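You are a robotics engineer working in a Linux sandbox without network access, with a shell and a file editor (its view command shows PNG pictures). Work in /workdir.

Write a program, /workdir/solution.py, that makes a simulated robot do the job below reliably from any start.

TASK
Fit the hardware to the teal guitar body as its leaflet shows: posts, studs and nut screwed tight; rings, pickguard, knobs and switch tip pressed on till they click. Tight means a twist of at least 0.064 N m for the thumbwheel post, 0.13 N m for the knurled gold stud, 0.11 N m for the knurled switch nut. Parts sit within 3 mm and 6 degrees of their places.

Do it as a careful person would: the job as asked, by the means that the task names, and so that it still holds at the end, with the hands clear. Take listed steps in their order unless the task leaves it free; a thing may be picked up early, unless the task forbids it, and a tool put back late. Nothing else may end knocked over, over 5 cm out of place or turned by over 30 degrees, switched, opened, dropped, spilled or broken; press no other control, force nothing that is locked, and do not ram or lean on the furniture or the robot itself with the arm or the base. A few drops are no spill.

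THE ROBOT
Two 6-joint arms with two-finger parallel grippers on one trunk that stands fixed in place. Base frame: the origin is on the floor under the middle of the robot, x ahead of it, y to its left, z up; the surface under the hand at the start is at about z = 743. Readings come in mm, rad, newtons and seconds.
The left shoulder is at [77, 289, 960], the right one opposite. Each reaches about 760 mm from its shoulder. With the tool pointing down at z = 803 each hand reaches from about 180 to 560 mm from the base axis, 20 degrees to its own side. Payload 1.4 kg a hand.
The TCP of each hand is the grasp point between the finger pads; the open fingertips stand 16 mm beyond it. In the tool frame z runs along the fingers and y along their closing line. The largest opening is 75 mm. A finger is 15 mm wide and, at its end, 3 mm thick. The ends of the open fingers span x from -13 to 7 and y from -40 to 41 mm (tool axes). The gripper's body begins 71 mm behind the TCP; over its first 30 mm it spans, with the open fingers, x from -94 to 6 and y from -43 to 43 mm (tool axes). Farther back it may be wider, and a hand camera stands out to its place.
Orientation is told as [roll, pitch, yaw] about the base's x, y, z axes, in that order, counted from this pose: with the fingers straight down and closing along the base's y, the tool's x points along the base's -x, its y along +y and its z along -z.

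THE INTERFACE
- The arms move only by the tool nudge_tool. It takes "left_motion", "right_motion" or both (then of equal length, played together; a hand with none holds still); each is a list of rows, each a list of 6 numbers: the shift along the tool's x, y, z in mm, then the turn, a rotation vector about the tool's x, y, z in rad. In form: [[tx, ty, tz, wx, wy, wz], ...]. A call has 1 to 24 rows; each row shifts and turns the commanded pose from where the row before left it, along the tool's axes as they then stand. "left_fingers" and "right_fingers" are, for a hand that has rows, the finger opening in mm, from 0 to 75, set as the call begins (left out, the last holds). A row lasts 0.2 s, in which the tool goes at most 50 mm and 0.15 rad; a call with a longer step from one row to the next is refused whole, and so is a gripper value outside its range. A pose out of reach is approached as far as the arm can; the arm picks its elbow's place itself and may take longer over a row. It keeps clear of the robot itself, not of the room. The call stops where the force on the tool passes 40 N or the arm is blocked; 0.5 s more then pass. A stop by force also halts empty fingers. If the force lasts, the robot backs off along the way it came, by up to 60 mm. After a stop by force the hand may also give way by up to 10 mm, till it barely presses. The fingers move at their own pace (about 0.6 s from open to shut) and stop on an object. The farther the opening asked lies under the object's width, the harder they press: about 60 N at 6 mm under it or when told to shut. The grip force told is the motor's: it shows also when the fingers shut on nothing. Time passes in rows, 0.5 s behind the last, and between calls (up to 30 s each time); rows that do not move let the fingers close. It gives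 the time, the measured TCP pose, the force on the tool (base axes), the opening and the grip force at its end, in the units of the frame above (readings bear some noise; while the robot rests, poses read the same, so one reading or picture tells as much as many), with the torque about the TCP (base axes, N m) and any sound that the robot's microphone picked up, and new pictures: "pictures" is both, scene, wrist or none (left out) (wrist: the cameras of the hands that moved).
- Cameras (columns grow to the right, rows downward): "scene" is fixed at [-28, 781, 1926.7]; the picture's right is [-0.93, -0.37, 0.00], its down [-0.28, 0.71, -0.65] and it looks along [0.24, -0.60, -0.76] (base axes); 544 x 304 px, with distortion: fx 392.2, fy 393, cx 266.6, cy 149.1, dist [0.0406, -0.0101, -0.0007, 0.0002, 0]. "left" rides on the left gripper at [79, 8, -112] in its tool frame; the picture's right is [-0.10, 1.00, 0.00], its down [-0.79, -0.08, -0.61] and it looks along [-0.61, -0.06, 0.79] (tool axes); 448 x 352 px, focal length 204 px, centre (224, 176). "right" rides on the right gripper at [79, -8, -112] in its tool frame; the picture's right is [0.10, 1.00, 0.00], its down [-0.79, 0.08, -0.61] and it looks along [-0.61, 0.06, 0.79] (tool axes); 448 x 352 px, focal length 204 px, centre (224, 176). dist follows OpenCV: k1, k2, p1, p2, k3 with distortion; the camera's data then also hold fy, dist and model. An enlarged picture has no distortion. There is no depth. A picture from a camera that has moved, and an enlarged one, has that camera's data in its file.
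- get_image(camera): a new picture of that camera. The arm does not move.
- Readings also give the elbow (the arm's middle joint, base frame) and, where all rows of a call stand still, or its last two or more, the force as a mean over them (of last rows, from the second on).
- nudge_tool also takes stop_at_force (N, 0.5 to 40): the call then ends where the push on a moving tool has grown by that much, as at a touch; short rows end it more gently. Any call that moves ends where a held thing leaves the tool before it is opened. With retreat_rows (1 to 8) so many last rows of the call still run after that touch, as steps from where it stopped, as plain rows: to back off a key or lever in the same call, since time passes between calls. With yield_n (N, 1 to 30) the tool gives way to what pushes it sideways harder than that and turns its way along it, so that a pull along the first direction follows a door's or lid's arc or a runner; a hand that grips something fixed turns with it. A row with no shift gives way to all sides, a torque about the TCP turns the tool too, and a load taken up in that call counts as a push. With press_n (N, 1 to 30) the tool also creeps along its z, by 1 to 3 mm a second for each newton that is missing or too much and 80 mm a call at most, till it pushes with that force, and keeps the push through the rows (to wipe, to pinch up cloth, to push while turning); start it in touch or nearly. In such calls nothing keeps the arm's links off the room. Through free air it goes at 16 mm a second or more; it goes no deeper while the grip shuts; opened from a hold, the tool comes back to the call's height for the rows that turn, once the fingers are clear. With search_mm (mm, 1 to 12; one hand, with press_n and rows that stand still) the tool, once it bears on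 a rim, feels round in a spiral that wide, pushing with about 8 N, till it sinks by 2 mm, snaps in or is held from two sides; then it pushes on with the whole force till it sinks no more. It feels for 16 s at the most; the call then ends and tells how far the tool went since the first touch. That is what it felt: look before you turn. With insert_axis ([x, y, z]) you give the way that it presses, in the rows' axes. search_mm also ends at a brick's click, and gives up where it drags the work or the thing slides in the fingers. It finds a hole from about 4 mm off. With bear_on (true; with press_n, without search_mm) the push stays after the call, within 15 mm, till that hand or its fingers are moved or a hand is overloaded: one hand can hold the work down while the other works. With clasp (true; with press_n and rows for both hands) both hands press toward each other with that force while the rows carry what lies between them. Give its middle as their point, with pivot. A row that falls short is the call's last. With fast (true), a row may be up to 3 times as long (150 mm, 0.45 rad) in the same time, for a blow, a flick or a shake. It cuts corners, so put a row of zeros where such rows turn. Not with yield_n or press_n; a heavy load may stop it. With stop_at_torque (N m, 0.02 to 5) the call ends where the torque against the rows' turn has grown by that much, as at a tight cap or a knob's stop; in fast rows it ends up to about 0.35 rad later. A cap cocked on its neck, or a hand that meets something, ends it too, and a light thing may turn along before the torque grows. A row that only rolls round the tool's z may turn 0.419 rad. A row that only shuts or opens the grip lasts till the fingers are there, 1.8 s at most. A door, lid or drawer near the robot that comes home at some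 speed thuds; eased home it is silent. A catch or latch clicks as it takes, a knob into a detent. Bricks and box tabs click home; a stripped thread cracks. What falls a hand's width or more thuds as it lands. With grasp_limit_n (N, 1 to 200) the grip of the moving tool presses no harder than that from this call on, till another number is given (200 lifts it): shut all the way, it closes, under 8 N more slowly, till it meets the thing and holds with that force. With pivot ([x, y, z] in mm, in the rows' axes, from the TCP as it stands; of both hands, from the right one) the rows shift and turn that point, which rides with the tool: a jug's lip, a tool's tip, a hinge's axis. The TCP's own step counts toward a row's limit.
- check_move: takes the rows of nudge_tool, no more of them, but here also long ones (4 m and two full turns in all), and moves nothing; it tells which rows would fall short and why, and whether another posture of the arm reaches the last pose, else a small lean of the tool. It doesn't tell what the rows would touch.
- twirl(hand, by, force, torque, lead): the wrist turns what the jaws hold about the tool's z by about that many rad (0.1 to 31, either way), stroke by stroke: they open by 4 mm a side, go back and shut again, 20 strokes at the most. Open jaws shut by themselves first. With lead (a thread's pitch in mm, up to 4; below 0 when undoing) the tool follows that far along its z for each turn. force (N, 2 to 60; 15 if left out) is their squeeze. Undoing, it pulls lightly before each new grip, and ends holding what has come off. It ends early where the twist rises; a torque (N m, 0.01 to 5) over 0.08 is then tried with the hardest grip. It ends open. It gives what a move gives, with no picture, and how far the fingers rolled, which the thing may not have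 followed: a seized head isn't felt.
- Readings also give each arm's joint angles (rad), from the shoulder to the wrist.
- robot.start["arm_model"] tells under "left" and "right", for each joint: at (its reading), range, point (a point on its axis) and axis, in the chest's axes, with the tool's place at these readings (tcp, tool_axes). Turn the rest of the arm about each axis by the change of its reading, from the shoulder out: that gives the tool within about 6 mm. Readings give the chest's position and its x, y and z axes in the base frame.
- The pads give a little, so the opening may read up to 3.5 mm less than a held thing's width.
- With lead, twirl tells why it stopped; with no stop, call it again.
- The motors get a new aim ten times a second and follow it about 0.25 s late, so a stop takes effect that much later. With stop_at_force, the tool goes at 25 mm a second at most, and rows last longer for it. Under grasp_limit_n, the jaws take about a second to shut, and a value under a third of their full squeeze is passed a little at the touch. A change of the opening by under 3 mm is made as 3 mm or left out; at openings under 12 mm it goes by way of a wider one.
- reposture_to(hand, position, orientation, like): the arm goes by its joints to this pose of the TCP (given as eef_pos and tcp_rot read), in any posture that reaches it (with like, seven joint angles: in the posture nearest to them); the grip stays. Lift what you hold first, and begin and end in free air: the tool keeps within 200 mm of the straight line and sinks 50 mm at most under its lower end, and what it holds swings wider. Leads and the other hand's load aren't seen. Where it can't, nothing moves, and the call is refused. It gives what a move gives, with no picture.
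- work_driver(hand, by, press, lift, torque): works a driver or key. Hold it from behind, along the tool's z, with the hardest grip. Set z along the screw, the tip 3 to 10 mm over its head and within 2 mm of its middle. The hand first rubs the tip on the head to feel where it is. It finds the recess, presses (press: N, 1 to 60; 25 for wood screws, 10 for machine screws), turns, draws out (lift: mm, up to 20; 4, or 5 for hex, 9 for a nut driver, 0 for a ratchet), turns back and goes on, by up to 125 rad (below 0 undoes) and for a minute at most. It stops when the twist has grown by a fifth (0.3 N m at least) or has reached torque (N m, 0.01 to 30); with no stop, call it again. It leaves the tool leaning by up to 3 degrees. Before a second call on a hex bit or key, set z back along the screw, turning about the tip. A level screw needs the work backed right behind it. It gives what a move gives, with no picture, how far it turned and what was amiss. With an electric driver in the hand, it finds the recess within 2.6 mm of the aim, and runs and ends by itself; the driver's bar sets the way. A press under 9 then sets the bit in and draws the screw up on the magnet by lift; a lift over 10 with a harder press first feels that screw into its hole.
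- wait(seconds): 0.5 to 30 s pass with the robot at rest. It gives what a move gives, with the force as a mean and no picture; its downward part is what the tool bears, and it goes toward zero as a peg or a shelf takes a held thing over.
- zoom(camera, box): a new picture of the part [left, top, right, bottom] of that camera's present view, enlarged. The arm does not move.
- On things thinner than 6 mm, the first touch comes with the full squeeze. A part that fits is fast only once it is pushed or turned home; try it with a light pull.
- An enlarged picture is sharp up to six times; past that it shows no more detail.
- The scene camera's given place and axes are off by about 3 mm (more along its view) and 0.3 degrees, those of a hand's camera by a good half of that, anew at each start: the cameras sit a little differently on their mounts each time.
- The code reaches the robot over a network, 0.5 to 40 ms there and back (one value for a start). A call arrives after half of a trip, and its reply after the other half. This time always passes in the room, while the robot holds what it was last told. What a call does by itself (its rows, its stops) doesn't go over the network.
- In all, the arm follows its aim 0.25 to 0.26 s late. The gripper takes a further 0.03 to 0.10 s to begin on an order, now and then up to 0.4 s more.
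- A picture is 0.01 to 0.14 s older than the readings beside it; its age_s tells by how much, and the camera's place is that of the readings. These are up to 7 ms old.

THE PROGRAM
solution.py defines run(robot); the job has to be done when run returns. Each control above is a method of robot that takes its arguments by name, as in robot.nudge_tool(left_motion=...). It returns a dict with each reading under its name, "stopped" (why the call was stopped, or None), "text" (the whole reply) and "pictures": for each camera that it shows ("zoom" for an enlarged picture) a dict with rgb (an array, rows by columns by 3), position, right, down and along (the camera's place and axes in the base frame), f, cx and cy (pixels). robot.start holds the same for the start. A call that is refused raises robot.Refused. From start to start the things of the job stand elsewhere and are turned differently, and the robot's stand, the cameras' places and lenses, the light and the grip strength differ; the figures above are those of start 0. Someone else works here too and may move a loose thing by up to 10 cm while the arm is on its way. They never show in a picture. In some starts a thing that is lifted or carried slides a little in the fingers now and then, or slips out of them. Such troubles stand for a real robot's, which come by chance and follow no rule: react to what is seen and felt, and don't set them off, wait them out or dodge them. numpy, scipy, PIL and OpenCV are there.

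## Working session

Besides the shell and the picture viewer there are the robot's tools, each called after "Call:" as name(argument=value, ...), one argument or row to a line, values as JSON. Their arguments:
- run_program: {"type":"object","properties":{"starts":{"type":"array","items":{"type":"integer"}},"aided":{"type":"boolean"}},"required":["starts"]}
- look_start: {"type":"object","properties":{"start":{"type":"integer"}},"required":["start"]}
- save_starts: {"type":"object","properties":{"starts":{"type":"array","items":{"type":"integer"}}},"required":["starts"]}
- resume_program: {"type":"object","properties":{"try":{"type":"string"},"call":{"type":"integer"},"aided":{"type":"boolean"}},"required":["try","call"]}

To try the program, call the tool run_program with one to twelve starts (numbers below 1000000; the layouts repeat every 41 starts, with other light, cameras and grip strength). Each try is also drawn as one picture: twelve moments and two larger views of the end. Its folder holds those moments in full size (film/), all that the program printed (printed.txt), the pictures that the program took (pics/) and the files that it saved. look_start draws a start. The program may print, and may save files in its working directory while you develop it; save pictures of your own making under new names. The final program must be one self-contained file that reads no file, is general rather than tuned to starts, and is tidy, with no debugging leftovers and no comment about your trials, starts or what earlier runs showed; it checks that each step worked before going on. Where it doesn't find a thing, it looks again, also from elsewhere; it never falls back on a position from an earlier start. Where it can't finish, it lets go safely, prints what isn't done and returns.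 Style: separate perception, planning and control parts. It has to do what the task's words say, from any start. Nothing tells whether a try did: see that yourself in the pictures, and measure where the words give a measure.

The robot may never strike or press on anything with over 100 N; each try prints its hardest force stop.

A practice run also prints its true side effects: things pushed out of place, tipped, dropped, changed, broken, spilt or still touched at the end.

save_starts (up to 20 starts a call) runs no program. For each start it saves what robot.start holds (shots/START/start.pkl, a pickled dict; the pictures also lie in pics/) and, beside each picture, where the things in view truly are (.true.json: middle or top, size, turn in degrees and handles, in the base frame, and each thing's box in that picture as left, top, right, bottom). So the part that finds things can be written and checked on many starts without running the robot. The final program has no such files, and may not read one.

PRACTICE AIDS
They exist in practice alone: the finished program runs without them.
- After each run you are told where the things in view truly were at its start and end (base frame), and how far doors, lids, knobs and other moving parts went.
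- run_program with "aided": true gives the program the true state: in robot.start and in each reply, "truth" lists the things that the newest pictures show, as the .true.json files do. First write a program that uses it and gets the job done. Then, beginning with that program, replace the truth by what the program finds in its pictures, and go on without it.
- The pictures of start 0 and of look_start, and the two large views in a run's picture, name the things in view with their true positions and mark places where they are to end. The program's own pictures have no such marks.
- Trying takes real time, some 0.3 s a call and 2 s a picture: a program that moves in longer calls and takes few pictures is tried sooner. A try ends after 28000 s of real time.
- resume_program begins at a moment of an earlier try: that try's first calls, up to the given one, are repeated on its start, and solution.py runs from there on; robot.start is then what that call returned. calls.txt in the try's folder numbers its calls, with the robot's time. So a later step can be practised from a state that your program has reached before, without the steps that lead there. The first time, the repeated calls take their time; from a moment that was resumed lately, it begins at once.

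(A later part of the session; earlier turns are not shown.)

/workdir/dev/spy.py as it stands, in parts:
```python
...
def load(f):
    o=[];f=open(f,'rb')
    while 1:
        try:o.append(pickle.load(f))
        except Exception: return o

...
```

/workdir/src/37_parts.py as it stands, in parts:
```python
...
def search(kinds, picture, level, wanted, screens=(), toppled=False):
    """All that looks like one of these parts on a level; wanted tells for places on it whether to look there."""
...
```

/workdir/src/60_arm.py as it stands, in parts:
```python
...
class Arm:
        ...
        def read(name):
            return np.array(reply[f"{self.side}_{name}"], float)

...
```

```bash
cd /workdir && cat src/80_skills.py | grep -v '#D$' | head -c 29000
```

```text
# =====================================================================================================
# CONTROL 3: taking, placing, pressing and screwing
# =====================================================================================================

WRIST_DRAG = 0.2     # N m that the wrist's friction may add to the torque that it tells
PAD_GIVE = 2.0       # mm by which the opening reads less than what is held
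PRESSES = (16, 23, 29, 33)
DRAG_FORCE = 5.0     # N with which fingertips that cannot get behind a part bear on its top
RUB_RADIUS, RUB_TURNS = 3.5, 3
SWEEP_WEIGHTS = np.diag([0.6, 0.6, 0.8, 20, 20, 15])


class Hand:
    """What one arm can do with one part."""

    def __init__(self, robot, arm, part):
        self.robot, self.arm, self.bench, self.part, self.kind = robot, arm, robot.bench, part, part.kind

    # ---- taking and letting go

    def depth(self, grasp):
        """How far the fingers reach below the part's top in a grasp."""
        return self.part.corners[:, 2].max() - apply(self.part.pose @ grasp, FINGERTIP)[:, 2].min()

    def above(self, grasp, height):
        return within_reach(self.arm, self.part.pose @ grasp, height)

    def safely_above(self, grasp, height):
        """A pose over a grasp, unless the part has turned out to lie so that the hand has no room there."""
        pose = self.above(grasp, height)
        if self.bench.relief(self.part).clearance(bulk_points(self.arm, pose), 2) < -12:
            raise Trouble(f"the hand has no room at the {self.kind.name}")
        return pose

    def rise(self, height, speed=8):
        self.arm.glide(within_reach(self.arm, self.arm.tool, height), speed)

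    def lift(self, height):
        """Raise the held part, unless it turns out to be fast on the body."""
        arm, start = self.arm, self.arm.tool
        self.rise(height, 5)
        if arm.force[2] < -9 or (arm.force[2] < -5 and arm.tool[2, 3] < start[2, 3] + height - 7):
            arm.glide(start, 4, free=False)
            self.part.fast = True
            raise Trouble(f"the {self.kind.name} does not come free")

    def sight(self, reach):
        """Look at the loose part; where something may hide it, go by the last look if this one fails."""
        hidden = blind(self.arm.tool, self.part.middle, self.bench.relief(self.part))
        try:
            sight_part(self.arm, self.bench, self.part, reach, 0.6 if hidden else 0.45)
        except Lost:
            if not hidden:
                raise

    def approach(self, grasp, width):
        """Look at the part from over a grasp, with the fingers out of the way if there is room for that."""
        arm, pose = self.arm, self.above(grasp, self.depth(grasp) + 36)
        roomy = self.bench.relief(self.part).clearance(apply(pose, finger_points(75)), 24) > 0
        if not roomy:
            arm.play([arm.aim], width + 2 * PICK_GAP)
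        try:
            self.robot.travel(arm, pose, 75 if roomy else None)
            self.sight(18)
        except Trouble:
            self.part.misses.append(grasp)
            raise

    def straddle(self, grasp, opening):
        """Lower the open fingers round the part."""
        arm = self.arm
        for height, tolerances in ((self.depth(grasp) + 6, (2, 2, 4)), (0, (1.3, 1.3, 0.8))):
            weights = np.diag(1 / np.r_[tolerances, 0.04, 0.04, 0.03 if self.kind.folds else 0.1])
            arm.glide(self.safely_above(grasp, height + 1), 7, opening=opening if height else None)
            for _ in range(3):
                arm.settle(self.safely_above(grasp, height), PAD, weights, 5)
                self.sight(5)
                miss = length(weights @ arm.miss(self.above(grasp, height), PAD))
                if miss < 1.4:
                    break
            if miss > np.clip(1.25 * self.depth(grasp) - 1.5, 4, 6):
                raise Trouble(f"the fingers do not get round the {self.kind.name}")

    def shut(self, narrowest, widest):
        """Shut the fingers; tell whether they hold something of about the right width."""
        arm = self.arm
        arm.play([arm.aim], 0)
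        arm.width = arm.opening + PAD_GIVE
        return narrowest < arm.width < widest

    def seize(self, grasp, width):
        arm = self.arm
        thin = self.depth(grasp) < 4
        self.part.touched = True
        self.part.misses.append(grasp)
        pose = self.above(grasp, 2 * thin)
        self.straddle(inverse(self.part.pose) @ pose, picking_opening(pose, width, self.bench.relief(self.part)))
        if thin:
            arm.push(self.above(grasp, 0), PAD, 4)
        if not self.shut(0.45 * width + 1, width + 6):
            raise Lost(f"the fingers missed the {self.kind.name}")
        self.part.misses, self.part.snags = [], []
        arm.held, arm.grip = self.part, inverse(arm.tool) @ self.part.pose
        arm.grip = shift(-Y * apply(arm.grip @ grasp, PAD)[1]) @ arm.grip

    def take(self, grasp, width):
        self.seize(grasp, width)
        self.lift(16)
        sight_grip(self.arm, 1.0)

    def let_go(self):
        """Open the fingers and draw them up along their pads, so that neither scoops the part up."""
        arm = self.arm
        self.part.pose, arm.held = arm.tool @ arm.grip, None
        gap = finger_room(shift(Z) @ arm.tool, arm.width, self.bench.beside(self.part))
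        clear = within_reach(arm, arm.tool @ shift(-35 * Y * arm.tool[2, 1]), 35)
        arm.glide(clear, 8, opening=arm.width + 2 * max(gap, RELEASE_GAP), fingers_first=True)

    def fall(self):
        """How the held part's foot shifts, per rad, when the shoulder alone lowers it."""
        arm = self.arm
        return jacobian_at(arm.base, arm.angles, origin(arm.tool @ arm.grip))[:3] @ SHOULDER

    def lower(self, depth):
        self.arm.step(SHOULDER * depth / -self.fall()[2], False, 4)

    def put_down(self, target):
        arm = self.arm
        target = handiest(arm, target, self.bench.relief(self.part), fitting=False)
        self.robot.travel(arm, within_reach(arm, target @ inverse(arm.grip), 20))
        sight_grip(arm, 1.0)
        arm.glide(within_reach(arm, target @ inverse(arm.grip), 7), 6)
        self.lower(17)
        arm.relax()
        self.let_go()
        self.sight(10)

    def plan_drag(self):
        cost, start, way = best_drag(self.bench, self.arm, self.part)
        if np.isinf(cost):
            raise Trouble(f"the hands have no way to move the {self.kind.name}")
        return start, way

    def draw_nearer(self):
        """Slide a part that cannot well be gripped where it lies along the table with the shut fingertips; tell which way."""
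        arm, part = self.arm, self.part
        self.approach(self.plan_drag()[0], 0)
        start, way = self.plan_drag()
        part.misses.append(start)
        arm.play([arm.aim], 0)
        self.robot.travel(arm, self.above(start, self.depth(start) + 14))
        self.sight(8)
        arm.glide(self.above(start, 0), 5)
        low, part.touched = self.above(start, -11), True
        down, along = arm.line(arm.tool, low, 2), arm.line(low, shift(way) @ low, 5)
        bearing = give(arm.base, down[-1], apply(low, PAD), DRAG_FORCE * (self.depth(start) < 1))
        arm.follow(np.vstack([down + np.linspace(0, bearing, len(down)), along + bearing]), free=False)
        if bearing.any():
            arm.relax(4)
        part.pose = shift(0.7 * way) @ part.pose
        part.misses.clear()
        self.rise(40)
        return way

    # ---- fitting; a seat is the fitted part's pose in the body's frame

    def offset(self, seat):
        """The part's pose in its seat's frame."""
        return inverse(self.bench.body @ seat) @ (self.part.pose if self.arm.held is None else self.arm.tool @ self.arm.grip)

    def look(self, seat, loose=1.0):
        """Measure the part's offset from its seat."""
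        arm, bench, part = self.arm, self.bench, self.part
        if arm.held is None:
            sight_seated(arm, bench, part, seat, loose)
        else:
            picture = sight_grip(arm, min(loose / 2, 1), bench.around(part, origin(arm.tool)))
            sight_body(arm, bench, origin(seat), loose, [picture], part.solids)
        return self.offset(seat)

    def over(self, seat, height):
        """The tool's pose with the held part so high over its seat."""
        return self.bench.body @ seat @ shift(Z * height) @ inverse(self.arm.grip)

    def bring(self, seat):
        """Carry the part over its seat; return the seat, turned as suits the hand."""
        body = self.bench.body
        seat = inverse(body) @ handiest(self.arm, body @ seat, self.bench.relief(self.part), fitting=True)
        self.robot.travel(self.arm, within_reach(self.arm, self.over(seat, self.kind.entries[0]), 12))
        self.look(seat, 4)
        return seat

    def aim(self, seat, level, height=2.6):
        """Hold the part so high over a level that the shoulder alone would lower it onto its seat's axis there."""
        arm, kind = self.arm, self.kind
        tolerance = 0.35 if kind in HUMBUCKERS else 1.5 if level > 20 else 0.5
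        drift = self.fall() / -self.fall()[2]
        weights = np.diag([1 / tolerance, 1 / tolerance, 1.4 / height, 40, 40, 0.8 * kind.shape.radius / tolerance if kind.folds else 4])
        weights[:2, 2] = drift[:2] / tolerance
        for _ in range(3):
            pose = shift(-drift * height) @ self.over(seat, level)
            if length(weights @ arm.miss(pose, origin(arm.grip))) < 1.25:
                break
            arm.settle(pose, origin(arm.grip), weights, 6)
            if self.is_past(seat, level):
                break

    def rub(self, seat, level, force):
        """Lead the held part round in a spiral while it bears lightly on a level, for it to drop in."""
        arm, shares = self.arm, np.linspace(0, 1, 23)[1:]
        radii = RUB_RADIUS * np.interp(shares, (0, 0.8, 1), (0.2, 1, 0.1))
        spiral = [shift(apply(turn(Z * 2 * np.pi * RUB_TURNS * share), X * radius)) for share, radius in zip(shares, radii)]
        path = arm.through(spiral @ self.over(seat, min(level, self.offset(seat)[2, 3]) - 2.5))
        arm.follow(path + give(arm.base, arm.angles, origin(arm.tool @ arm.grip), force), free=False)

    def is_past(self, seat, level):
        """Whether the held part has got by a level over its seat."""
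        place = origin(self.look(seat))
        way = level - self.kind.rest
        return place[2] < level - min(4 if self.kind.clicks else 1.8, way / 2) and length(place[:2]) < (5 if way > 3 else 1.5)

    def enter(self, seat, level):
        """Lower the held part past a level over its seat at which it meets the body."""
        arm = self.arm
        for _ in range(5):
            arm.glide(self.over(seat, level + 3.5), 5)
            self.look(seat)
            self.aim(seat, level)
            self.lower(arm.tool[2, 3] - self.over(seat, level - 7)[2, 3])
            for rubs in range(3):
                if rubs:
                    self.rub(seat, level, self.kind.friction + 2.5 * (rubs - 1))
                if self.is_past(seat, level):
                    return
            arm.relax(2)
            self.lift(6)
        raise Trouble(f"the {self.kind.name} does not go in")

    def press(self, seat, force):
        """Push the held part down and ease off again; tell how high over its seat it is then."""
        arm = self.arm
        with suppress(Stopped):
            arm.push(self.over(seat, self.offset(seat)[2, 3]), origin(arm.grip), force)
        arm.relax(4)
        return self.look(seat)[2, 3]

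    def insert(self, seat):
        """Lead the held part down to where it rests in its seat; one that clicks is pressed home."""
        arm, kind = self.arm, self.kind
        arm.sounds.clear()
        for level in kind.entries:
            self.enter(seat, level)
        arm.glide(self.over(seat, kind.rest), 4, free=False)
        self.look(seat)
        for force in (4, 7, 10):
            if self.press(seat, force) < kind.rest + 2.5:
                break
        if self.offset(seat)[2, 3] > kind.caught and not arm.clicked:
            raise Trouble(f"the {kind.name} sticks on its way down")
        for force in PRESSES:
            if kind.clicks and not arm.clicked:
                self.press(seat, force)
        if kind.clicks and not arm.clicked:
            raise Trouble(f"the {kind.name} does not click")

    # ---- screwing

    def stroke(self, sweep, start, end, sink=0.0, pace=0.14, **options):
        """Turn the hand about the part's axis, from one yaw to another."""
        shares = np.linspace(0, 1, int(abs(end - start) / pace) + 2)[1:]
        self.arm.follow(self.arm.through([sweep.pose(start + share * (end - start), -share * sink) for share in shares]), **options)

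    def holds_against(self, sweep, torque):
        """Twist the gripped part a little farther; tell whether it stands the torque."""
        for yaw in sweep.yaw - np.arange(1, 11) * 0.025:
            self.stroke(sweep, yaw, yaw, rest=0, free=False)
            if self.arm.moment[2] > torque:
                return True
        return False

    def take_hold(self, sweep):
        """Shut the fingers on the part at the beginning of a sweep, unless they would catch something else."""
        arm = self.arm
        if arm.settle(sweep.pose(sweep.first), PAD, SWEEP_WEIGHTS, 5) > 2:
            return False
        if self.shut(sweep.width - 2.5, sweep.width + 1.5):
            return True
        arm.play([arm.aim], sweep.opening)
        return False

    def turn_once(self, sweep):
        """Turn the gripped part through a sweep; tell whether it stood the torque from the start."""
        torque = self.kind.torque + WRIST_DRAG
        try:
            self.stroke(sweep, sweep.first, sweep.last, 0.8, rest=0, free=False, stop_at_torque=torque)
        except Stopped:
            return sweep.first - sweep.yaw < 0.35 and self.holds_against(sweep, torque)
        return False

    def reach_round(self, seat, sweep):
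        """Lower the open fingers round a part in its thread, at the beginning of a sweep."""
        arm = self.arm
        self.robot.travel(arm, sweep.pose(sweep.first, 22), sweep.opening + 10)
        sweep.rise = max(sweep.rise, 0.7 * self.look(seat, 4)[2, 3])
        for height in (9, 0.5):
            arm.glide(sweep.pose(sweep.first, height), 6, opening=sweep.opening)
            arm.settle(sweep.pose(sweep.first, height), PAD, SWEEP_WEIGHTS, 5)
            self.look(seat)

    def take_bearings(self, seat):
        """Between strokes, undo the drift that many rows add up to, and look at the part."""
        self.arm.synchronise()
        self.look(seat)

    def swing_back(self, sweep):
        self.stroke(sweep, sweep.yaw, sweep.first, pace=0.28, opening=sweep.opening, fingers_first=True, fast=True)

    def slacken(self, seat, sweep):
        """Turn the part back by a few strokes."""
        sweep.first, sweep.last = sweep.last, sweep.first
        self.reach_round(seat, sweep)
        for _ in range(3):
            if self.take_hold(sweep):
                self.stroke(sweep, sweep.first, sweep.last, rest=0, free=False)
                self.swing_back(sweep)
        self.rise(20)

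    def screw(self, seat, sweep):
        """Turn the part in, stroke by stroke, till a fresh grip cannot turn it or it sinks under a sweep that is high."""
        arm, lowest = self.arm, sweep.rise
        self.reach_round(seat, sweep)
        turned, unseen, holds, slips = 0.0, 0.0, 0, 0
        while turned < 70 and slips < 5:
            sweep.rise = max(lowest, 0.7 * self.offset(seat)[2, 3])
            if lowest and self.offset(seat)[2, 3] < lowest - 1.2:
                return self.rise(20)
            if not self.take_hold(sweep):
                slips += 1
                self.take_bearings(seat)
                continue
            if self.turn_once(sweep):
                holds += 1
                arm.relax()
                if self.look(seat)[2, 3] < 1.6 or holds == 3:
                    arm.grip = inverse(arm.tool) @ self.part.pose
                    return self.let_go()
            angle = max(sweep.first - sweep.yaw, 0.3)
            turned, unseen, slips = turned + angle, unseen + angle, 0
            self.swing_back(sweep)
            if unseen > 3.5:
                unseen = 0.0
                self.take_bearings(seat)
        raise Trouble(f"the {self.kind.name} does not get tight")
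```

```bash
cd /workdir && cat src/50_planning.py | grep -v '#D$' | head -c 29900
```

```text
# =====================================================================================================
# PLANNING: which hand takes a part how, where it is put down on the way, and the paths between
# =====================================================================================================

PAD = np.array([-0.3, 0, 11.5])     # the middle of a fingertip's pad
FINGERTIP = np.array([(-4.8, 0, 16.3), (5.0, 0, 16.3)])
CORNER_LEAD = (-0.2, 0, 0.2, 0.8), (-2, 0, 3, 4.5)    # by tilt: a thin part is held by the fingertips' lower corner
WIDE_GAP, PICK_GAP, RELEASE_GAP = 9.0, 5.0, 2.5    # between each open finger and the part
LOWEST_WAY = BODY_LEVEL - 25        # things that are not charted may be so high
MOVE_COST, DRAG_COST = 4.0, 8.0     # of putting a part down and taking it again, and of sliding it along
TIPPING_COST = 16.0                 # of setting it on an edge and letting it tip over
FAR = 450.0                         # from an arm's base: a part beyond this may be hard to reach
OUTERMOST = 680.0                   # and one beyond this must not be pushed sideways, lest it get out of reach
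VIEWING_LINE = np.array([0.3, 0, -0.954])    # in the tool's axes: to the camera, from what it sees best
EYE = np.array([(79.0, 0, -112)])
HAND_BALLS = np.array([(-42.0, 0, -72), (111, 0, -128), (0, -20, 14), (0, 20, 14)])    # which the robot keeps off itself
TRUNK_CORNER, TRUNK_ROOM = np.array([113, 426, 822]), np.array([127, 51, 50, 50])
SHOULDER_BALL, SHOULDER_ROOM = np.array([41, 297, 1000]), 155
EASY_ELBOW, STRETCHED_ELBOW = 0.53, 0.38    # the straightest that the elbow may be for fine work, and at all


def points_on(solid, pitch):
    """Points on a solid's surface, about a pitch apart."""
    shares = np.array([(i, j, 24 - i - j) for i in range(25) for j in range(25 - i)]) / 24
    points = np.vstack([solid.corners, *(shares @ solid.corners[ConvexHull(solid.corners).simplices])])
    spaced = np.unique(np.rint(points / pitch), axis=0, return_index=True)[1]
    return points[np.union1d(spaced, np.arange(len(solid.corners)))]


FINGER_POINTS = np.vstack([points_on(FINGERS[1][0], 7), points_on(FINGERS[1][1], 25)])
TIP_POINTS = np.array([point for point in points_on(FINGERS[1][0], 1.6) if point[2] > 2])
BULK_POINTS = np.vstack([points_on(solid, 40) for solid in (
    PALM, Solid([(x, y, z) for x in (-90, 4) for y in (-42, 42) for z in (-210, -101)]),
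    Solid([(79 + x, y, -112 + z) for x, z in ((5, 11), (-13, -3), (3, -23.4), (21, -9.4)) for y in (-25, 25)]))])
WRIST_POINTS = np.array([(x, y, z) for x in (-92, -30, 34) for y in (-33, 33) for z in (42, 106)]
                        + [(x, y, z) for x in (-34, 34) for y in (-45, 45) for z in (-36, 42)], float)


def finger_points(opening, points=FINGER_POINTS):
    one = points + Y * np.minimum(opening, 75)[..., None, None] / 2
    return np.concatenate([one, one * [1, -1, 1]], -2)


def carried_by(tools, points):
    return points @ np.swapaxes(tools[..., :3, :3], -1, -2) + tools[..., None, :3, 3]


def bulk_points(arm, tools):
    """Points on the hand, its camera and the wrist, for tool poses that are within reach."""
    wrists = joint_frames(arm.base, np.nan_to_num(backward(arm.base, tools)))[3]
    return np.concatenate([carried_by(tools, BULK_POINTS), carried_by(wrists, WRIST_POINTS)], -2)


def tilt_of(tools):
    return np.arctan2(-tools[..., 2, 0], -tools[..., 2, 2])


def own_room(tools):
    """How far (mm) the hand is from where the robot steers it clear of its own trunk and shoulders."""
    balls = carried_by(tools, HAND_BALLS)
    balls[..., 1] = np.abs(balls[..., 1])
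    trunk = np.linalg.norm(np.maximum(balls - TRUNK_CORNER, 0), axis=-1) - TRUNK_ROOM
    return np.minimum(trunk.min(-1), np.linalg.norm(balls[..., 0, :] - SHOULDER_BALL, axis=-1) - SHOULDER_ROOM)


def blind(tools, places, relief):
    """Whether the trunk's edge or something on the bench may hide places from the hand's camera."""
    line = np.linspace(places, carried_by(tools, EYE)[..., 0, :], 13, axis=-2)[..., 3:10, :]
    return TRUNK[cells(line[..., -1, :])] | (relief.clearance(line, 0) < 3)


def elbow_room(arm, tools, straight=EASY_ELBOW):
    """How freely the arm can still move about these poses (rad); a nearly straight elbow counts as a limit."""
    angles = arm.as_read(backward(arm.base, tools))
    rooms = leeway(angles), (angles[..., 2] - straight) / 2, (own_room(forward(arm.base, angles)) - 5) / 100
    return np.nan_to_num(np.min(rooms, 0), nan=-1.0)


def tightness(arm, tools, opening, relief, straight=EASY_ELBOW):
    """How near each tool pose is to the arm's limits or to other things; infinite where it cannot be taken."""
    room = elbow_room(arm, tools, straight)
    possible = room > 0.03
    cost = 30 * np.maximum(0.3 - room[possible], 0) ** 2
    fingers = carried_by(tools[possible], finger_points(np.broadcast_to(opening, possible.shape)[possible]))
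    bulk = bulk_points(arm, tools[possible])
    for points, margin, headroom, penalty in ((fingers, 0, -1.5, np.inf), (fingers, 2, -1.5, 3), (fingers, 6, -1.5, 0.7),
                                              (bulk, 4, 2, np.inf), (bulk, 12, 7, 3), (bulk, 24, 14, 1)):
        cost += np.where(relief.clearance(points, margin) < headroom, penalty, 0)
    costs = np.full(possible.shape, np.inf)
    costs[possible] = cost
    return costs


def pose_costs(arm, tools, opening, relief, pressing=False):
    """How awkward it is to hold a part with the tool in each of these poses, or to press it down there."""
    tilt, side = tilt_of(tools), np.abs(tools[..., 2, 1])
    sensible = (np.abs(tilt) < 1.4) & (side < 0.9)
    costs = np.where(sensible, 4 * tilt ** 2 + 30 * side ** 2, np.inf)
    costs[sensible] += 1.5 * blind(tools[sensible], carried_by(tools[sensible], FINGERTIP).mean(-2), relief)
    costs[sensible] += tightness(arm, tools[sensible], np.broadcast_to(opening, costs.shape)[sensible], relief)
    if pressing:
        possible = np.isfinite(costs)
        angles = backward(arm.base, tools[possible])
        aims = arm.as_read(angles) + give(arm.base, angles, tools[possible][:, :3, 3], 25)
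        costs[possible] += 0.5 * np.clip(5 - np.minimum(own_room(forward(arm.base, aims)), 200 * leeway(aims)), 0, 30)
    return costs


def catches_bed(tools, widths, relief):
    """Whether open fingers that sink till they touch would, as they shut, meet what a thin part lies on."""
    wide, narrow = (relief.clearance(carried_by(tools, finger_points(widths + gaps)), 0) for gaps in (2 * WIDE_GAP, -6))
    return wide > narrow + 1.5


def picking_opening(tool, width, relief):
    """The fingers open wider for a part where that brings them no nearer to anything else."""
    wide, narrow = width + 2 * WIDE_GAP, width + 2 * PICK_GAP
    rooms = [relief.clearance(apply(tool, finger_points(opening)), margin) for opening, margin in ((wide, 6), (narrow, 0))]
    return wide if rooms[0] > rooms[1] - 1 else narrow


def edgewise_grasps(kind, tipped):
    """Pinches by its edges for an oblong part that lies tipped over."""
    pose = resting(kind, 0 * Z, 0, tipped)
    (left, _, _), (right, _, top) = (limit(apply(pose, kind.shape.corners), 0) for limit in (np.min, np.max))
    place = inverse(pose) @ shift((left + right) / 2, 0, max(top - 9, top / 2 + 2))
    return [(place @ hand_pose(0 * Z, yaw, tilt) @ shift(-PAD), right - left, 3, True)
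            for yaw in (-np.pi / 2, np.pi / 2) for tilt in np.radians(np.arange(-40, 55, 10))]


@cache
def grasps_of(kind):
    """Tool poses in a part's frame, their widths, costs that grow away from its middle, and which are pinches."""
    grasps = []
    for k, (x, y, yaw, width) in enumerate(kind.grips + kind.pinches):
        pinch = k >= len(kind.grips)
        for tilt in np.radians(np.arange(-180, 180, 5 if kind.folds else 4.5)):
            hand = hand_pose(0 * Z, yaw, tilt) @ shift(-PAD)
            height = kind.floor + max(-apply(hand, FINGERTIP)[:, 2].min(), 4)
            if kind.shape.corners[:, 2].max() < kind.floor + 6:
                hand = shift(apply(turn(Z * yaw), X * np.interp(tilt, *CORNER_LEAD))) @ hand
            cost = np.hypot(x, y) / 12 + 5 * (not 6 < width < 60) + 3 * pinch
            grasps.append((shift(x, y, height) @ hand, width, cost, pinch))
    for tipped in kind.lying[kind.lying < 3] if kind.folds else ():
        grasps += edgewise_grasps(kind, tipped)
    return [np.array(column) for column in zip(*grasps)]


def look_alikes(kind, pose):
    """The poses that a part's symmetry makes equal to this one."""
    if not kind.folds and lean(pose) > 0.05:
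        pose = pose @ turn(Z * np.arctan2(pose[2, 1], pose[2, 0]))
    count = kind.folds or 24
    return np.array([pose @ turn(Z * 2 * np.pi * k / count) for k in range(count)])


class Station:
    """A pose of a part; for each arm and grasp, the cost of holding it there and the tool pose that does it."""

    def __init__(self, kind, pose, arms, bench, relief, fitting=False, misses=()):
        grasps, widths, grasp_costs, pinches = grasps_of(kind)
        tools = look_alikes(kind, pose)[:, None] @ grasps
        corners = apply(pose, kind.shape.corners)
        foot = corners[:, 2].min()
        lowest = max(foot + min(kind.floor, 0.8), min(foot, relief.widened(0)[cells(origin(pose))]))
        tools[..., 2, 3] += np.clip(lowest - carried_by(tools, FINGERTIP)[..., 2].min(-1), 0, 3.5)
        openings = widths + 2 * (RELEASE_GAP if fitting else PICK_GAP)
        bed = max(bench.level_at(origin(pose)), min(np.median(relief.widened(0)[cells(corners)]), foot + 4))
        afloat = shift(0, 0, 0 if fitting else max(bed - foot, 0)) @ tools
        costs = np.array([pose_costs(arm, afloat, openings, relief, fitting and kind.clicks) for arm in arms]) + grasp_costs / 2
        if kind is PLATE and bed > bench.level_at(origin(pose)) + 2:
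            costs += 6 * catches_bed(tools, widths, relief)
        for miss in misses:
            apart = inverse(pose @ miss @ shift(PAD)) @ tools @ shift(PAD)
            same_way = np.trace(apart[..., :3, :3], axis1=-2, axis2=-1) > 1 + 2 * np.cos(0.4)
            costs += (np.linalg.norm(apart[..., :3, 3], axis=-1) < 10) * (2 + same_way + 3 * apart[..., 1, 1] ** 4)
        if fitting:
            tilts = tilt_of(tools)
            costs += (4 if kind.torque else 15) * tilts ** 2 + np.where(pinches | (np.abs(tilts) > 1), np.inf, grasp_costs)
        self.pose, self.fitting, self.costs = pose, fitting, costs.min(1)
        self.tools = tools[costs.argmin(1), np.arange(len(grasps))]


class Move:
    """The cheapest way for one arm to take a part from a station to one of some others, given what remains to do there.

    Its grasp is the tool's pose in the part's frame.
    """

    def __init__(self, kind, arms, start, stations, remaining):
        totals = start.costs + np.array([station.costs for station in stations]) + np.reshape(remaining, (-1, 1, 1))
        station, arm, grasp = np.unravel_index(totals.argmin(), totals.shape)
        self.cost, self.arm, self.width = totals.min(), arms[arm], grasps_of(kind)[1][grasp]
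        self.grasp = inverse(start.pose) @ start.tools[arm, grasp]
        self.target, self.last = stations[station].pose, stations[station].fitting

    def like(self, other):
        difference = inverse(self.grasp) @ other.grasp
        return self.arm is other.arm and length(rotvec(difference)) < 0.35 and length(origin(difference)) < 25


def resting_poses(bench, part):
    """Poses in which a part might be put down between two moves."""
    kind = part.kind
    ways = [(yaw, 0) for yaw in np.arange(0, 2 * np.pi / (kind.folds or 12), np.pi / 6)]
    if lean(part.pose) > 0.8 and not kind.folds:
        ways += [(yaw, kind.lying[0]) for yaw in np.arange(8) * np.pi / 4 if len(kind.lying)]
    return [resting(kind, spot, *way) for spot in bench.free_spots(part) for way in ways
            if spot[2] < bench.table + 1 or not way[1]]


def tipping_poses(bench, arm, part):
    """Leaning poses from which a part that is let go falls upright, or else from its back onto its side."""
    corners = part.kind.shape.corners
    roll, pitch = np.arctan(np.ptp(corners[:, :2], axis=0) / np.ptp(corners[:, 2]))    # at which it is in balance
    leans = [Y * roll / 3, X * pitch / 3, Y * (roll - 0.18)]
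    if lean(part.pose) > 2.25:
        leans = [X * (pitch - 0.15), Y * (np.pi / 2 + 0.3)]
    pivots = [corners[apply(turn(vector), corners)[:, 2].argmin()] for vector in leans]
    spots = [spot for spot in bench.free_spots(part) if spot[2] < bench.table + 1]
    return [resting(part.kind, spot + Z * (4 - pivot[2]), yaw) @ turn_about(pivot, vector)
            for spot in sorted(spots, key=lambda spot: abs(length((spot - arm.base)[:2]) - 360))[:5]
            for yaw in np.arange(8) * np.pi / 4 for pivot, vector in zip(pivots, leans)]


def nearest_of(arms, place):
    return min(arms, key=lambda arm: length(place - arm.base))


def onward_costs(kind, stations, detours):
    """What it costs to bring a part from each station to the first, by further stations if need be."""
    costs = np.array([station.costs for station in stations])
    stopovers = np.add(detours, MOVE_COST * (2 if kind in (POST, STUD) else 1))
    remaining = np.r_[0, np.full(len(stations) - 1, np.inf)]
    for _ in range(3):
        onward = (costs + remaining[:, None, None]).min(0)
        remaining = np.minimum(remaining, (costs + onward).min((1, 2)) + stopovers)
    return remaining


def next_move(bench, arms, part, goal=None):
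    """The first move of the cheapest chain that takes a part to its goal or else out of the way.

    There is none for a part that had better be drawn nearer first.
    """
    kind, relief = part.kind, bench.relief(part)
    start = Station(kind, part.pose, arms, bench, relief, misses=part.misses)
    arm, taking = nearest_of(arms, part.middle), start.costs.min()
    if np.isinf(taking):
        return None
    if taking > DRAG_COST and length((part.middle - arm.base)[:2]) > FAR:
        cost, _, way = best_drag(bench, arm, part)
        if taking > max(DRAG_COST + cost, 1 + Station(kind, shift(way) @ part.pose, arms, bench, relief).costs.min()):
            return None
    stations = [] if goal is None else [Station(kind, goal, arms, bench, relief, fitting=True)]
    if goal is None or (start.costs + stations[0].costs).min() >= taking + stations[0].costs.min() + MOVE_COST:
        stations += [Station(kind, pose, arms, bench, relief) for pose in resting_poses(bench, part)]
    detours = [length(origin(station.pose) - part.middle) / 400 for station in stations]
    moves = []
    if stations:
        moves.append(Move(kind, arms, start, stations, detours if goal is None else onward_costs(kind, stations, detours)))
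    if not moves or moves[0].cost > taking + TIPPING_COST:
        stations = [Station(kind, pose, arms, bench, relief) for pose in tipping_poses(bench, arm, part)]
        if stations:
            moves.append(Move(kind, arms, start, stations, [TIPPING_COST + 4 * lean(station.pose) for station in stations]))
    return min((move for move in moves if np.isfinite(move.cost)), key=lambda move: move.cost, default=None)


def best_drag(bench, arm, part):
    """How the shut fingertips slide a part nearer or into the open, from behind (a ring: from within) or on its top.

    Gives the cost, the tool's first pose in the part's frame, and its way.
    """
    kind, surroundings = part.kind, bench.relief(part)
    corners = part.corners
    foot, top = corners[:, 2].min(), corners[:, 2].max()
    hook = min(apply(part.pose, kind.hooks), key=lambda place: length(place - arm.base))
    outward, distance = np.arctan2(*(hook - arm.base)[1::-1]), length((part.middle - arm.base)[:2])
    far = distance > FAR
    widest = 2 if distance > (OUTERMOST if part.snags else FAR) else 8
    hands = np.array([hand_pose(0 * Z, outward, tilt) @ turn(Z * roll)
                      for tilt in np.arange(0.3 * far, 1.15, 0.06) for roll in np.linspace(-1.6, 1.6, 5)])
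    tips = carried_by(hands, FINGERTIP)
    hands[:, :3, 3] = np.r_[hook[:2], top] - np.c_[tips.mean(1)[:, :2], tips[..., 2].min(1)]
    afloat = Z * max(bench.level_at(hook) - foot, 0)
    relief = Relief(surroundings.widened(0), kind.shape.placed(shift(afloat) @ part.pose))
    options = []
    for bend in 0.35 * np.arange(-widest, widest + 1):
        inward = apply(turn(Z * (outward + bend)), -X)
        back, behind = unit(part.middle - hook) if kind is RING else -inward, np.arange(0, 42, 3)
        tools = np.array([hands] + [shift(back * gap - Z * min(top - foot - 0.5, 6)) @ hands for gap in behind])
        costs = tightness(arm, shift(afloat) @ tools, 0, relief, STRETCHED_ELBOW)
        costs += 2 * hands[:, 2, 2] + np.r_[7 + (top - foot) / 2, behind / 20][:, None] + (2 if far else 0.5) * abs(bend)
        costs += sum(3 * max(snag @ inward, 0) ** 6 for snag in part.snags)
        costs += sum(2 * (hands[:, :3, 0] @ (part.pose @ miss)[:3, 0] > 0.8) for miss in part.misses)
        worst = np.zeros_like(costs)
        for span in (20, 40, 60) if kind.folds else (20,):
            worst = np.maximum(worst, tightness(arm, shift(afloat + inward * span) @ tools, 0, surroundings, STRETCHED_ELBOW))
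            for margin, height, penalty in ((0, 5, 2), (0, 35, 3), (24, 40, 2 * far)):
                costs += penalty * (surroundings.clearance(corners + afloat + inward * span, margin) < -height)
            totals = costs + worst - span / 20
            if widest > 2 or not kind.folds:
                onward = shift(inward * (span if widest > 2 else 3 * span)) @ part.pose
                totals += (min(Station(kind, onward, [arm], bench, surroundings).costs.min(), 12) - 6) / (1 if widest > 2 else 2)
            gap, hand = np.unravel_index(totals.argmin(), totals.shape)
            options.append((totals.min(), inverse(part.pose) @ tools[gap, hand], inward * (span + 6)))
    return min(options, key=lambda option: option[0])


def handiest(arm, target, relief, fitting):
    """Of the poses that are equal to a target, the one to which the arm best brings the part as it holds it."""
    kind = arm.held.kind
    targets, opening = look_alikes(kind, target), arm.width + 2 * (RELEASE_GAP if fitting else PICK_GAP)
    for rise in (0, 2, 5):
        costs = pose_costs(arm, shift(Z * rise) @ targets @ inverse(arm.grip), opening, relief, fitting and kind.clicks)
        if np.isfinite(costs.min()):
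            return targets[costs.argmin()]
    raise Trouble(f"the {kind.name} cannot be put there as it is held")


def spare_place(bench, arm):
    """Where an arm can best put down the part that it holds: upright if that can be, else as it is held."""
    part, relief = arm.held, bench.relief(arm.held)
    held = arm.tool @ arm.grip
    corners = apply(held, part.kind.shape.corners)
    as_held = [shift(spot - np.r_[corners.mean(0)[:2], corners[:, 2].min()]) @ held for spot in bench.free_spots(part)]
    poses = resting_poses(bench, part) + as_held
    if not poses:
        raise Trouble(f"there is no room to put the {part.kind.name} down")
    costs = [pose_costs(arm, look_alikes(part.kind, pose) @ inverse(arm.grip), arm.width + 2 * PICK_GAP, relief).min()
             + length(origin(pose) - origin(held)) / 400 + 5 * lean(pose) for pose in poses]
    return poses[np.argmin(costs)]


def within_reach(arm, tool, rise):
    """A pose so far over another, or as near to that as the arm reaches."""
    inward = unit(np.r_[(arm.base - origin(tool))[:2], 0])
    poses = np.array([shift(Z * rise + inward * way) @ tool for way in range(60)])
    return poses[np.argmax(np.minimum(elbow_room(arm, poses, STRETCHED_ELBOW), 0))]


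def paced(arm, path, speed):
    """A dense path of angles, cut into rows that are eased in and out; speed is in mm a row."""
    places = forward(arm.base, path)[:, :3, 3]
    steps = np.maximum(np.linalg.norm(np.diff(places, axis=0), axis=1), 300 * np.abs(np.diff(path, axis=0)).max(1))
    along = np.r_[0, np.cumsum(steps + 1e-6)]
    return np.column_stack([np.interp(eased(along[-1] / speed) * along[-1], along, joint) for joint in path.T])


def route(arm, goal, relief, load, opening, speed):
    """Angles that take the tool to a pose: over what is low, and round what is tall."""
    start, end = arm.angles, backward(arm.base, goal)
    if leeway(arm.as_read(end)) < -0.02:
        raise Trouble(f"a pose is out of the {arm.side} arm's reach")
    tucked = [np.r_[angles[0], 0.25, 1.8, 1.09, 0, 0] for angles in (start, (start + end) / 2, end)]
    options = []
    for vias in ([], tucked[1:2], tucked[:1], tucked[2:], tucked[::2]):
        stops = [start, *vias, end]
        tools = forward(arm.base, np.vstack([np.linspace(a, b, 60) for a, b in zip(stops, stops[1:])]))
        points = np.concatenate([carried_by(tools, np.vstack([finger_points(opening), load])), bulk_points(arm, tools)], 1)
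        for margin in (12, 4, 0):
            lift = np.maximum(16 - np.minimum(relief.clearance(points, margin), points[..., 2].min(1) - LOWEST_WAY), 0)
            scrapes = (lift > 200).sum()
            lift[lift > 200] = 0
            lift = np.minimum(np.maximum.accumulate(lift), np.maximum.accumulate(lift[::-1])[::-1])
            window = np.lib.stride_tricks.sliding_window_view
            lift = window(window(np.pad(lift, 16, "edge"), 17).max(1), 17).mean(1)
            raised = tools.copy()
            raised[:, 2, 3] += lift
            path = backward(arm.base, raised)
            if leeway(arm.as_read(path)).min() > -0.15:
                crowded = own_room(forward(arm.base, arm.as_read(path))).min() < 0
                options.append((scrapes * 3 + len(vias) + (12 - margin) / 2 + 2.5 * crowded, len(options), path))
        if options and min(options)[0] <= len(vias):
            break
    if not options:
        raise Trouble(f"the {arm.side} arm has no free way")
    path = min(options)[2]
    legs = [np.linspace(start, path[0], 8), path, np.linspace(path[-1], end, 8)]
    return np.vstack([paced(arm, leg, speed) for leg in legs if np.ptp(leg, axis=0).max() > 1e-4] + [end])


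def first_free(arm, tools, relief):
    """The first of some tool poses that the arm can take with ease, well over the bench."""
    good = (elbow_room(arm, tools) > 0.08) & (tools[:, 2, 3] > BODY_LEVEL + 65) & (tools[:, 0, 3] > 230)
    if relief is not None:
        good &= relief.clearance(np.concatenate([carried_by(tools, finger_points(75)), bulk_points(arm, tools)], 1), 24) > 20
    if not good.any():
        raise Trouble(f"the {arm.side} arm cannot look from there")
    return tools[good.argmax()]


def viewpoint(arm, eye, yaw, tilt, relief=None):
    """The tool pose nearest to a wished place of its camera that the arm can take."""
    changes = sorted(np.random.default_rng(0).normal(size=(600, 5)) * np.linspace(0, 4, 600)[:, None], key=length)
    tools = np.array([hand_pose(eye + 40 * c[:3], yaw + 0.2 * c[3], tilt + 0.08 * c[4]) for c in changes])
    return first_free(arm, tools @ shift(-origin(arm.mount)), relief)


def facing(arm, place, distance, roll, relief):
    """A tool pose from which the camera has a place well in view, from as straight above as can be."""
    changes = sorted(np.random.default_rng(0).normal(size=(900, 5)) * np.linspace(0, 4, 900)[:, None], key=length)
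    outward = np.arctan2(*(place - arm.base)[1::-1])
    tools = np.array([shift(place + np.r_[8 * c[:2], 0]) @ turn(np.r_[0.15 * c[2:4], 0])
                      @ hand_pose(0 * Z, outward + roll + 0.15 * c[4]) for c in changes])
    return first_free(arm, tools @ shift(distance * VIEWING_LINE - origin(arm.mount)), relief)


def finger_room(tools, width, solids, margin=0.5):
    """How far each finger can open from a part (mm) before it comes near one of the solids; below 0 if it has no place."""
    gaps = np.arange(0, 8.5, 0.5)
    points = carried_by(tools[..., None, :, :], finger_points(width + 2 * gaps, TIP_POINTS))
    free = np.ones(points.shape[:-1], bool)
    for solid in solids:
        near = ((points > solid.corners.min(0) - 2 * margin) & (points < solid.corners.max(0) + 2 * margin)).all(-1)
        free[near] &= solid.gap(points[near]) > margin
    return (np.cumprod(free.all(-1), -1).sum(-1) - 1) * 0.5


class Sweep:
    """The widest turn, clockwise from a first yaw of the hand to a last, that an arm can give a part in its thread.

    The fingers stay at least a rise over the height at which they hold the part when it is home, and so far ahead of its axis.
    """

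    def __init__(self, arm, tilt, ahead, rise, bench, part, seat, relief):
        self.arm, self.tilt, self.ahead, self.rise = arm, tilt, ahead, rise
        self.bench, self.kind, self.seat = bench, part.kind, seat
        self.straight, self.width = np.arctan2(*(part.middle - arm.base)[1::-1]), part.kind.grips[0][3]
        yaws = self.straight + np.arange(2.2, -2.2, -0.03)
        tools = np.array([self.pose(yaw) for yaw in yaws])
        tips = seat[2, 3] + self.kind.floor + rise
        solids = [solid for solid in bench.beside(part) if apply(inverse(bench.body), solid.corners)[:, 2].max() > tips]
        gaps, room = finger_room(shift(-Z) @ tools, self.width, solids, 2.8), elbow_room(arm, tools)
        good = (gaps >= 3) & (room > 0.06) & (relief.clearance(bulk_points(arm, tools), 12) > 7)
        run = max((run[good[run]] for run in np.split(np.arange(len(yaws)), np.flatnonzero(~good))), key=len)
        self.worth = 0.0
        if len(run) > 6:
            self.first, self.last, self.opening = yaws[run[0]], yaws[run[-1]], self.width + 2 * gaps[run].min()
            self.worth = (self.first - self.last) * (1 - abs(tilt) - abs(ahead) / 40) * min(0.5 + 2.5 * room[run].mean(), 1)

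    def pose(self, yaw, height=0.0):
        hand = hand_pose(0 * Z, yaw, self.tilt) @ shift(-PAD - X * self.ahead)
        height += self.kind.floor + 0.7 + self.rise - apply(hand, FINGERTIP)[:, 2].min()
        return shift(origin(self.bench.body @ self.seat) + Z * height) @ hand

    @property
    def yaw(self):
        return self.straight + wrap(heading(self.arm.tool @ DOWN) - self.straight)


def best_sweep(arms, rise, bench, part, seat):
    relief = bench.relief(part)
    ways = product(arms, (-0.15, 0, 0.1, 0.2, 0.3, 0.45), (0, 2, -3))
    sweep = max((Sweep(*way, rise, bench, part, seat, relief) for way in ways),
                key=lambda each: each.worth * (1.15 if each.arm.tool[2, 3] < BODY_LEVEL + 120 else 1))
    if not sweep.worth:
        raise Trouble(f"the hands have no room to turn the {part.kind.name}")
    return sweep
```

```bash
cd /workdir && ls runs/046_start250/pics | sed -n '1,6p'; python - <<'E'
import json,glob,re
calls=[l.split() for l in open('runs/046_start250/calls.txt')]
fs=sorted(glob.glob('runs/046_start250/pics/*.json'), key=lambda f:int(re.search(r'/(\d+)_',f.split('pics')[1]).group(1)))
print(len(fs))
print(open(fs[900]).read()[:700])
for f in fs[880:]:
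    d=json.load(open(f))
    p=d.get('position')
    if p and p[0]>560 and p[1]>0: print(f.split('/')[-1], [round(x) for x in p], [round(x,2) for x in d['along']], [round(x,2) for x in d['right']])
E
```

```text
000_left.json
000_left.png
000_right.json
000_right.png
000_scene.json
000_scene.png
1298
{"position": [549.9, 246.0, 902.3], "right": [0.608, 0.7926, 0.0461], "down": [0.102, -0.1355, 0.9856], "along": [0.7874, -0.5945, -0.1632], "f": 809.2, "cx": 2.4, "cy": 696.5, "age_s": 0.043}
2265_zoom.json [615, 342, 993] [0.25, -0.87, -0.42] [0.84, -0.01, 0.54]
2266_zoom.json [615, 342, 993] [0.25, -0.87, -0.42] [0.84, -0.01, 0.54]
2267_zoom.json [615, 342, 993] [0.25, -0.87, -0.42] [0.84, -0.01, 0.54]
2268_zoom.json [615, 342, 993] [0.25, -0.87, -0.42] [0.84, -0.01, 0.54]
2269_zoom.json [615, 342, 993] [0.25, -0.87, -0.42] [0.84, -0.01, 0.54]
2270_zoom.json [615, 342, 993] [0.25, -0.87, -0.42] [0.84, -0.01, 0.54]
2271_zoom.json [615, 342, 993] [0.25, -0.87, -0.42] [0.84, -0.01, 0.54]
2272_zoom.json [615, 342, 993] [0.25, -0.87, -0.42] [0.84, -0.01, 0.54]
2273_left.json [615, 342, 993] [0.25, -0.87, -0.42] [0.84, -0.01, 0.54]
2307_zoom.json [614, 341, 992] [0.25, -0.87, -0.42] [0.84, -0.02, 0.54]
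2308_zoom.json [614, 341, 992] [0.25, -0.87, -0.42] [0.84, -0.02, 0.54]
2309_zoom.json [614, 341, 992] [0.25, -0.87, -0.42] [0.84, -0.02, 0.54]
2310_zoom.json [614, 341, 992] [0.25, -0.87, -0.42] [0.84, -0.02, 0.54]
2311_zoom.json [614, 341, 992] [0.25, -0.87, -0.42] [0.84, -0.02, 0.54]
2312_zoom.json [614, 341, 992] [0.25, -0.87, -0.42] [0.84, -0.02, 0.54]
2313_zoom.json [614, 341, 992] [0.25, -0.87, -0.42] [0.84, -0.02, 0.54]
2314_zoom.json [614, 341, 992] [0.25, -0.87, -0.42] [0.84, -0.02, 0.54]
2315_left.json [614, 341, 992] [0.25, -0.87, -0.42] [0.84, -0.02, 0.54]
2438_zoom.json [612, 343, 990] [0.25, -0.87, -0.42] [0.84, -0.02, 0.54]
2439_zoom.json [612, 343, 990] [0.25, -0.87, -0.42] [0.84, -0.02, 0.54]
2440_zoom.json [612, 343, 990] [0.25, -0.87, -0.42] [0.84, -0.02, 0.54]
2441_zoom.json [612, 343, 990] [0.25, -0.87, -0.42] [0.84, -0.02, 0.54]
2442_zoom.json [612, 343, 990] [0.25, -0.87, -0.42] [0.84, -0.02, 0.54]
2443_zoom.json [612, 343, 990] [0.25, -0.87, -0.42] [0.84, -0.02, 0.54]
2444_zoom.json [612, 343, 990] [0.25, -0.87, -0.42] [0.84, -0.02, 0.54]
2445_zoom.json [612, 343, 990] [0.25, -0.87, -0.42] [0.84, -0.02, 0.54]
2446_left.json [612, 343, 990] [0.25, -0.87, -0.42] [0.84, -0.02, 0.54]
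2674_zoom.json [626, 84, 802] [0.99, 0.13, 0.07] [-0.06, 0.79, -0.61]
2711_zoom.json [614, 340, 992] [0.25, -0.87, -0.42] [0.84, -0.02, 0.54]
2712_zoom.json [614, 340, 992] [0.25, -0.87, -0.42] [0.84, -0.02, 0.54]
2713_zoom.json [614, 340, 992] [0.25, -0.87, -0.42] [0.84, -0.02, 0.54]
2714_zoom.json [614, 340, 992] [0.25, -0.87, -0.42] [0.84, -0.02, 0.54]
2715_zoom.json [614, 340, 992] [0.25, -0.87, -0.42] [0.84, -0.02, 0.54]
2716_zoom.json [614, 340, 992] [0.25, -0.87, -0.42] [0.84, -0.02, 0.54]
2717_zoom.json [614, 340, 992] [0.25, -0.87, -0.42] [0.84, -0.02, 0.54]
2718_zoom.json [614, 340, 992] [0.25, -0.87, -0.42] [0.84, -0.02, 0.54]
2719_left.json [614, 340, 992] [0.25, -0.87, -0.42] [0.84, -0.02, 0.54]
```

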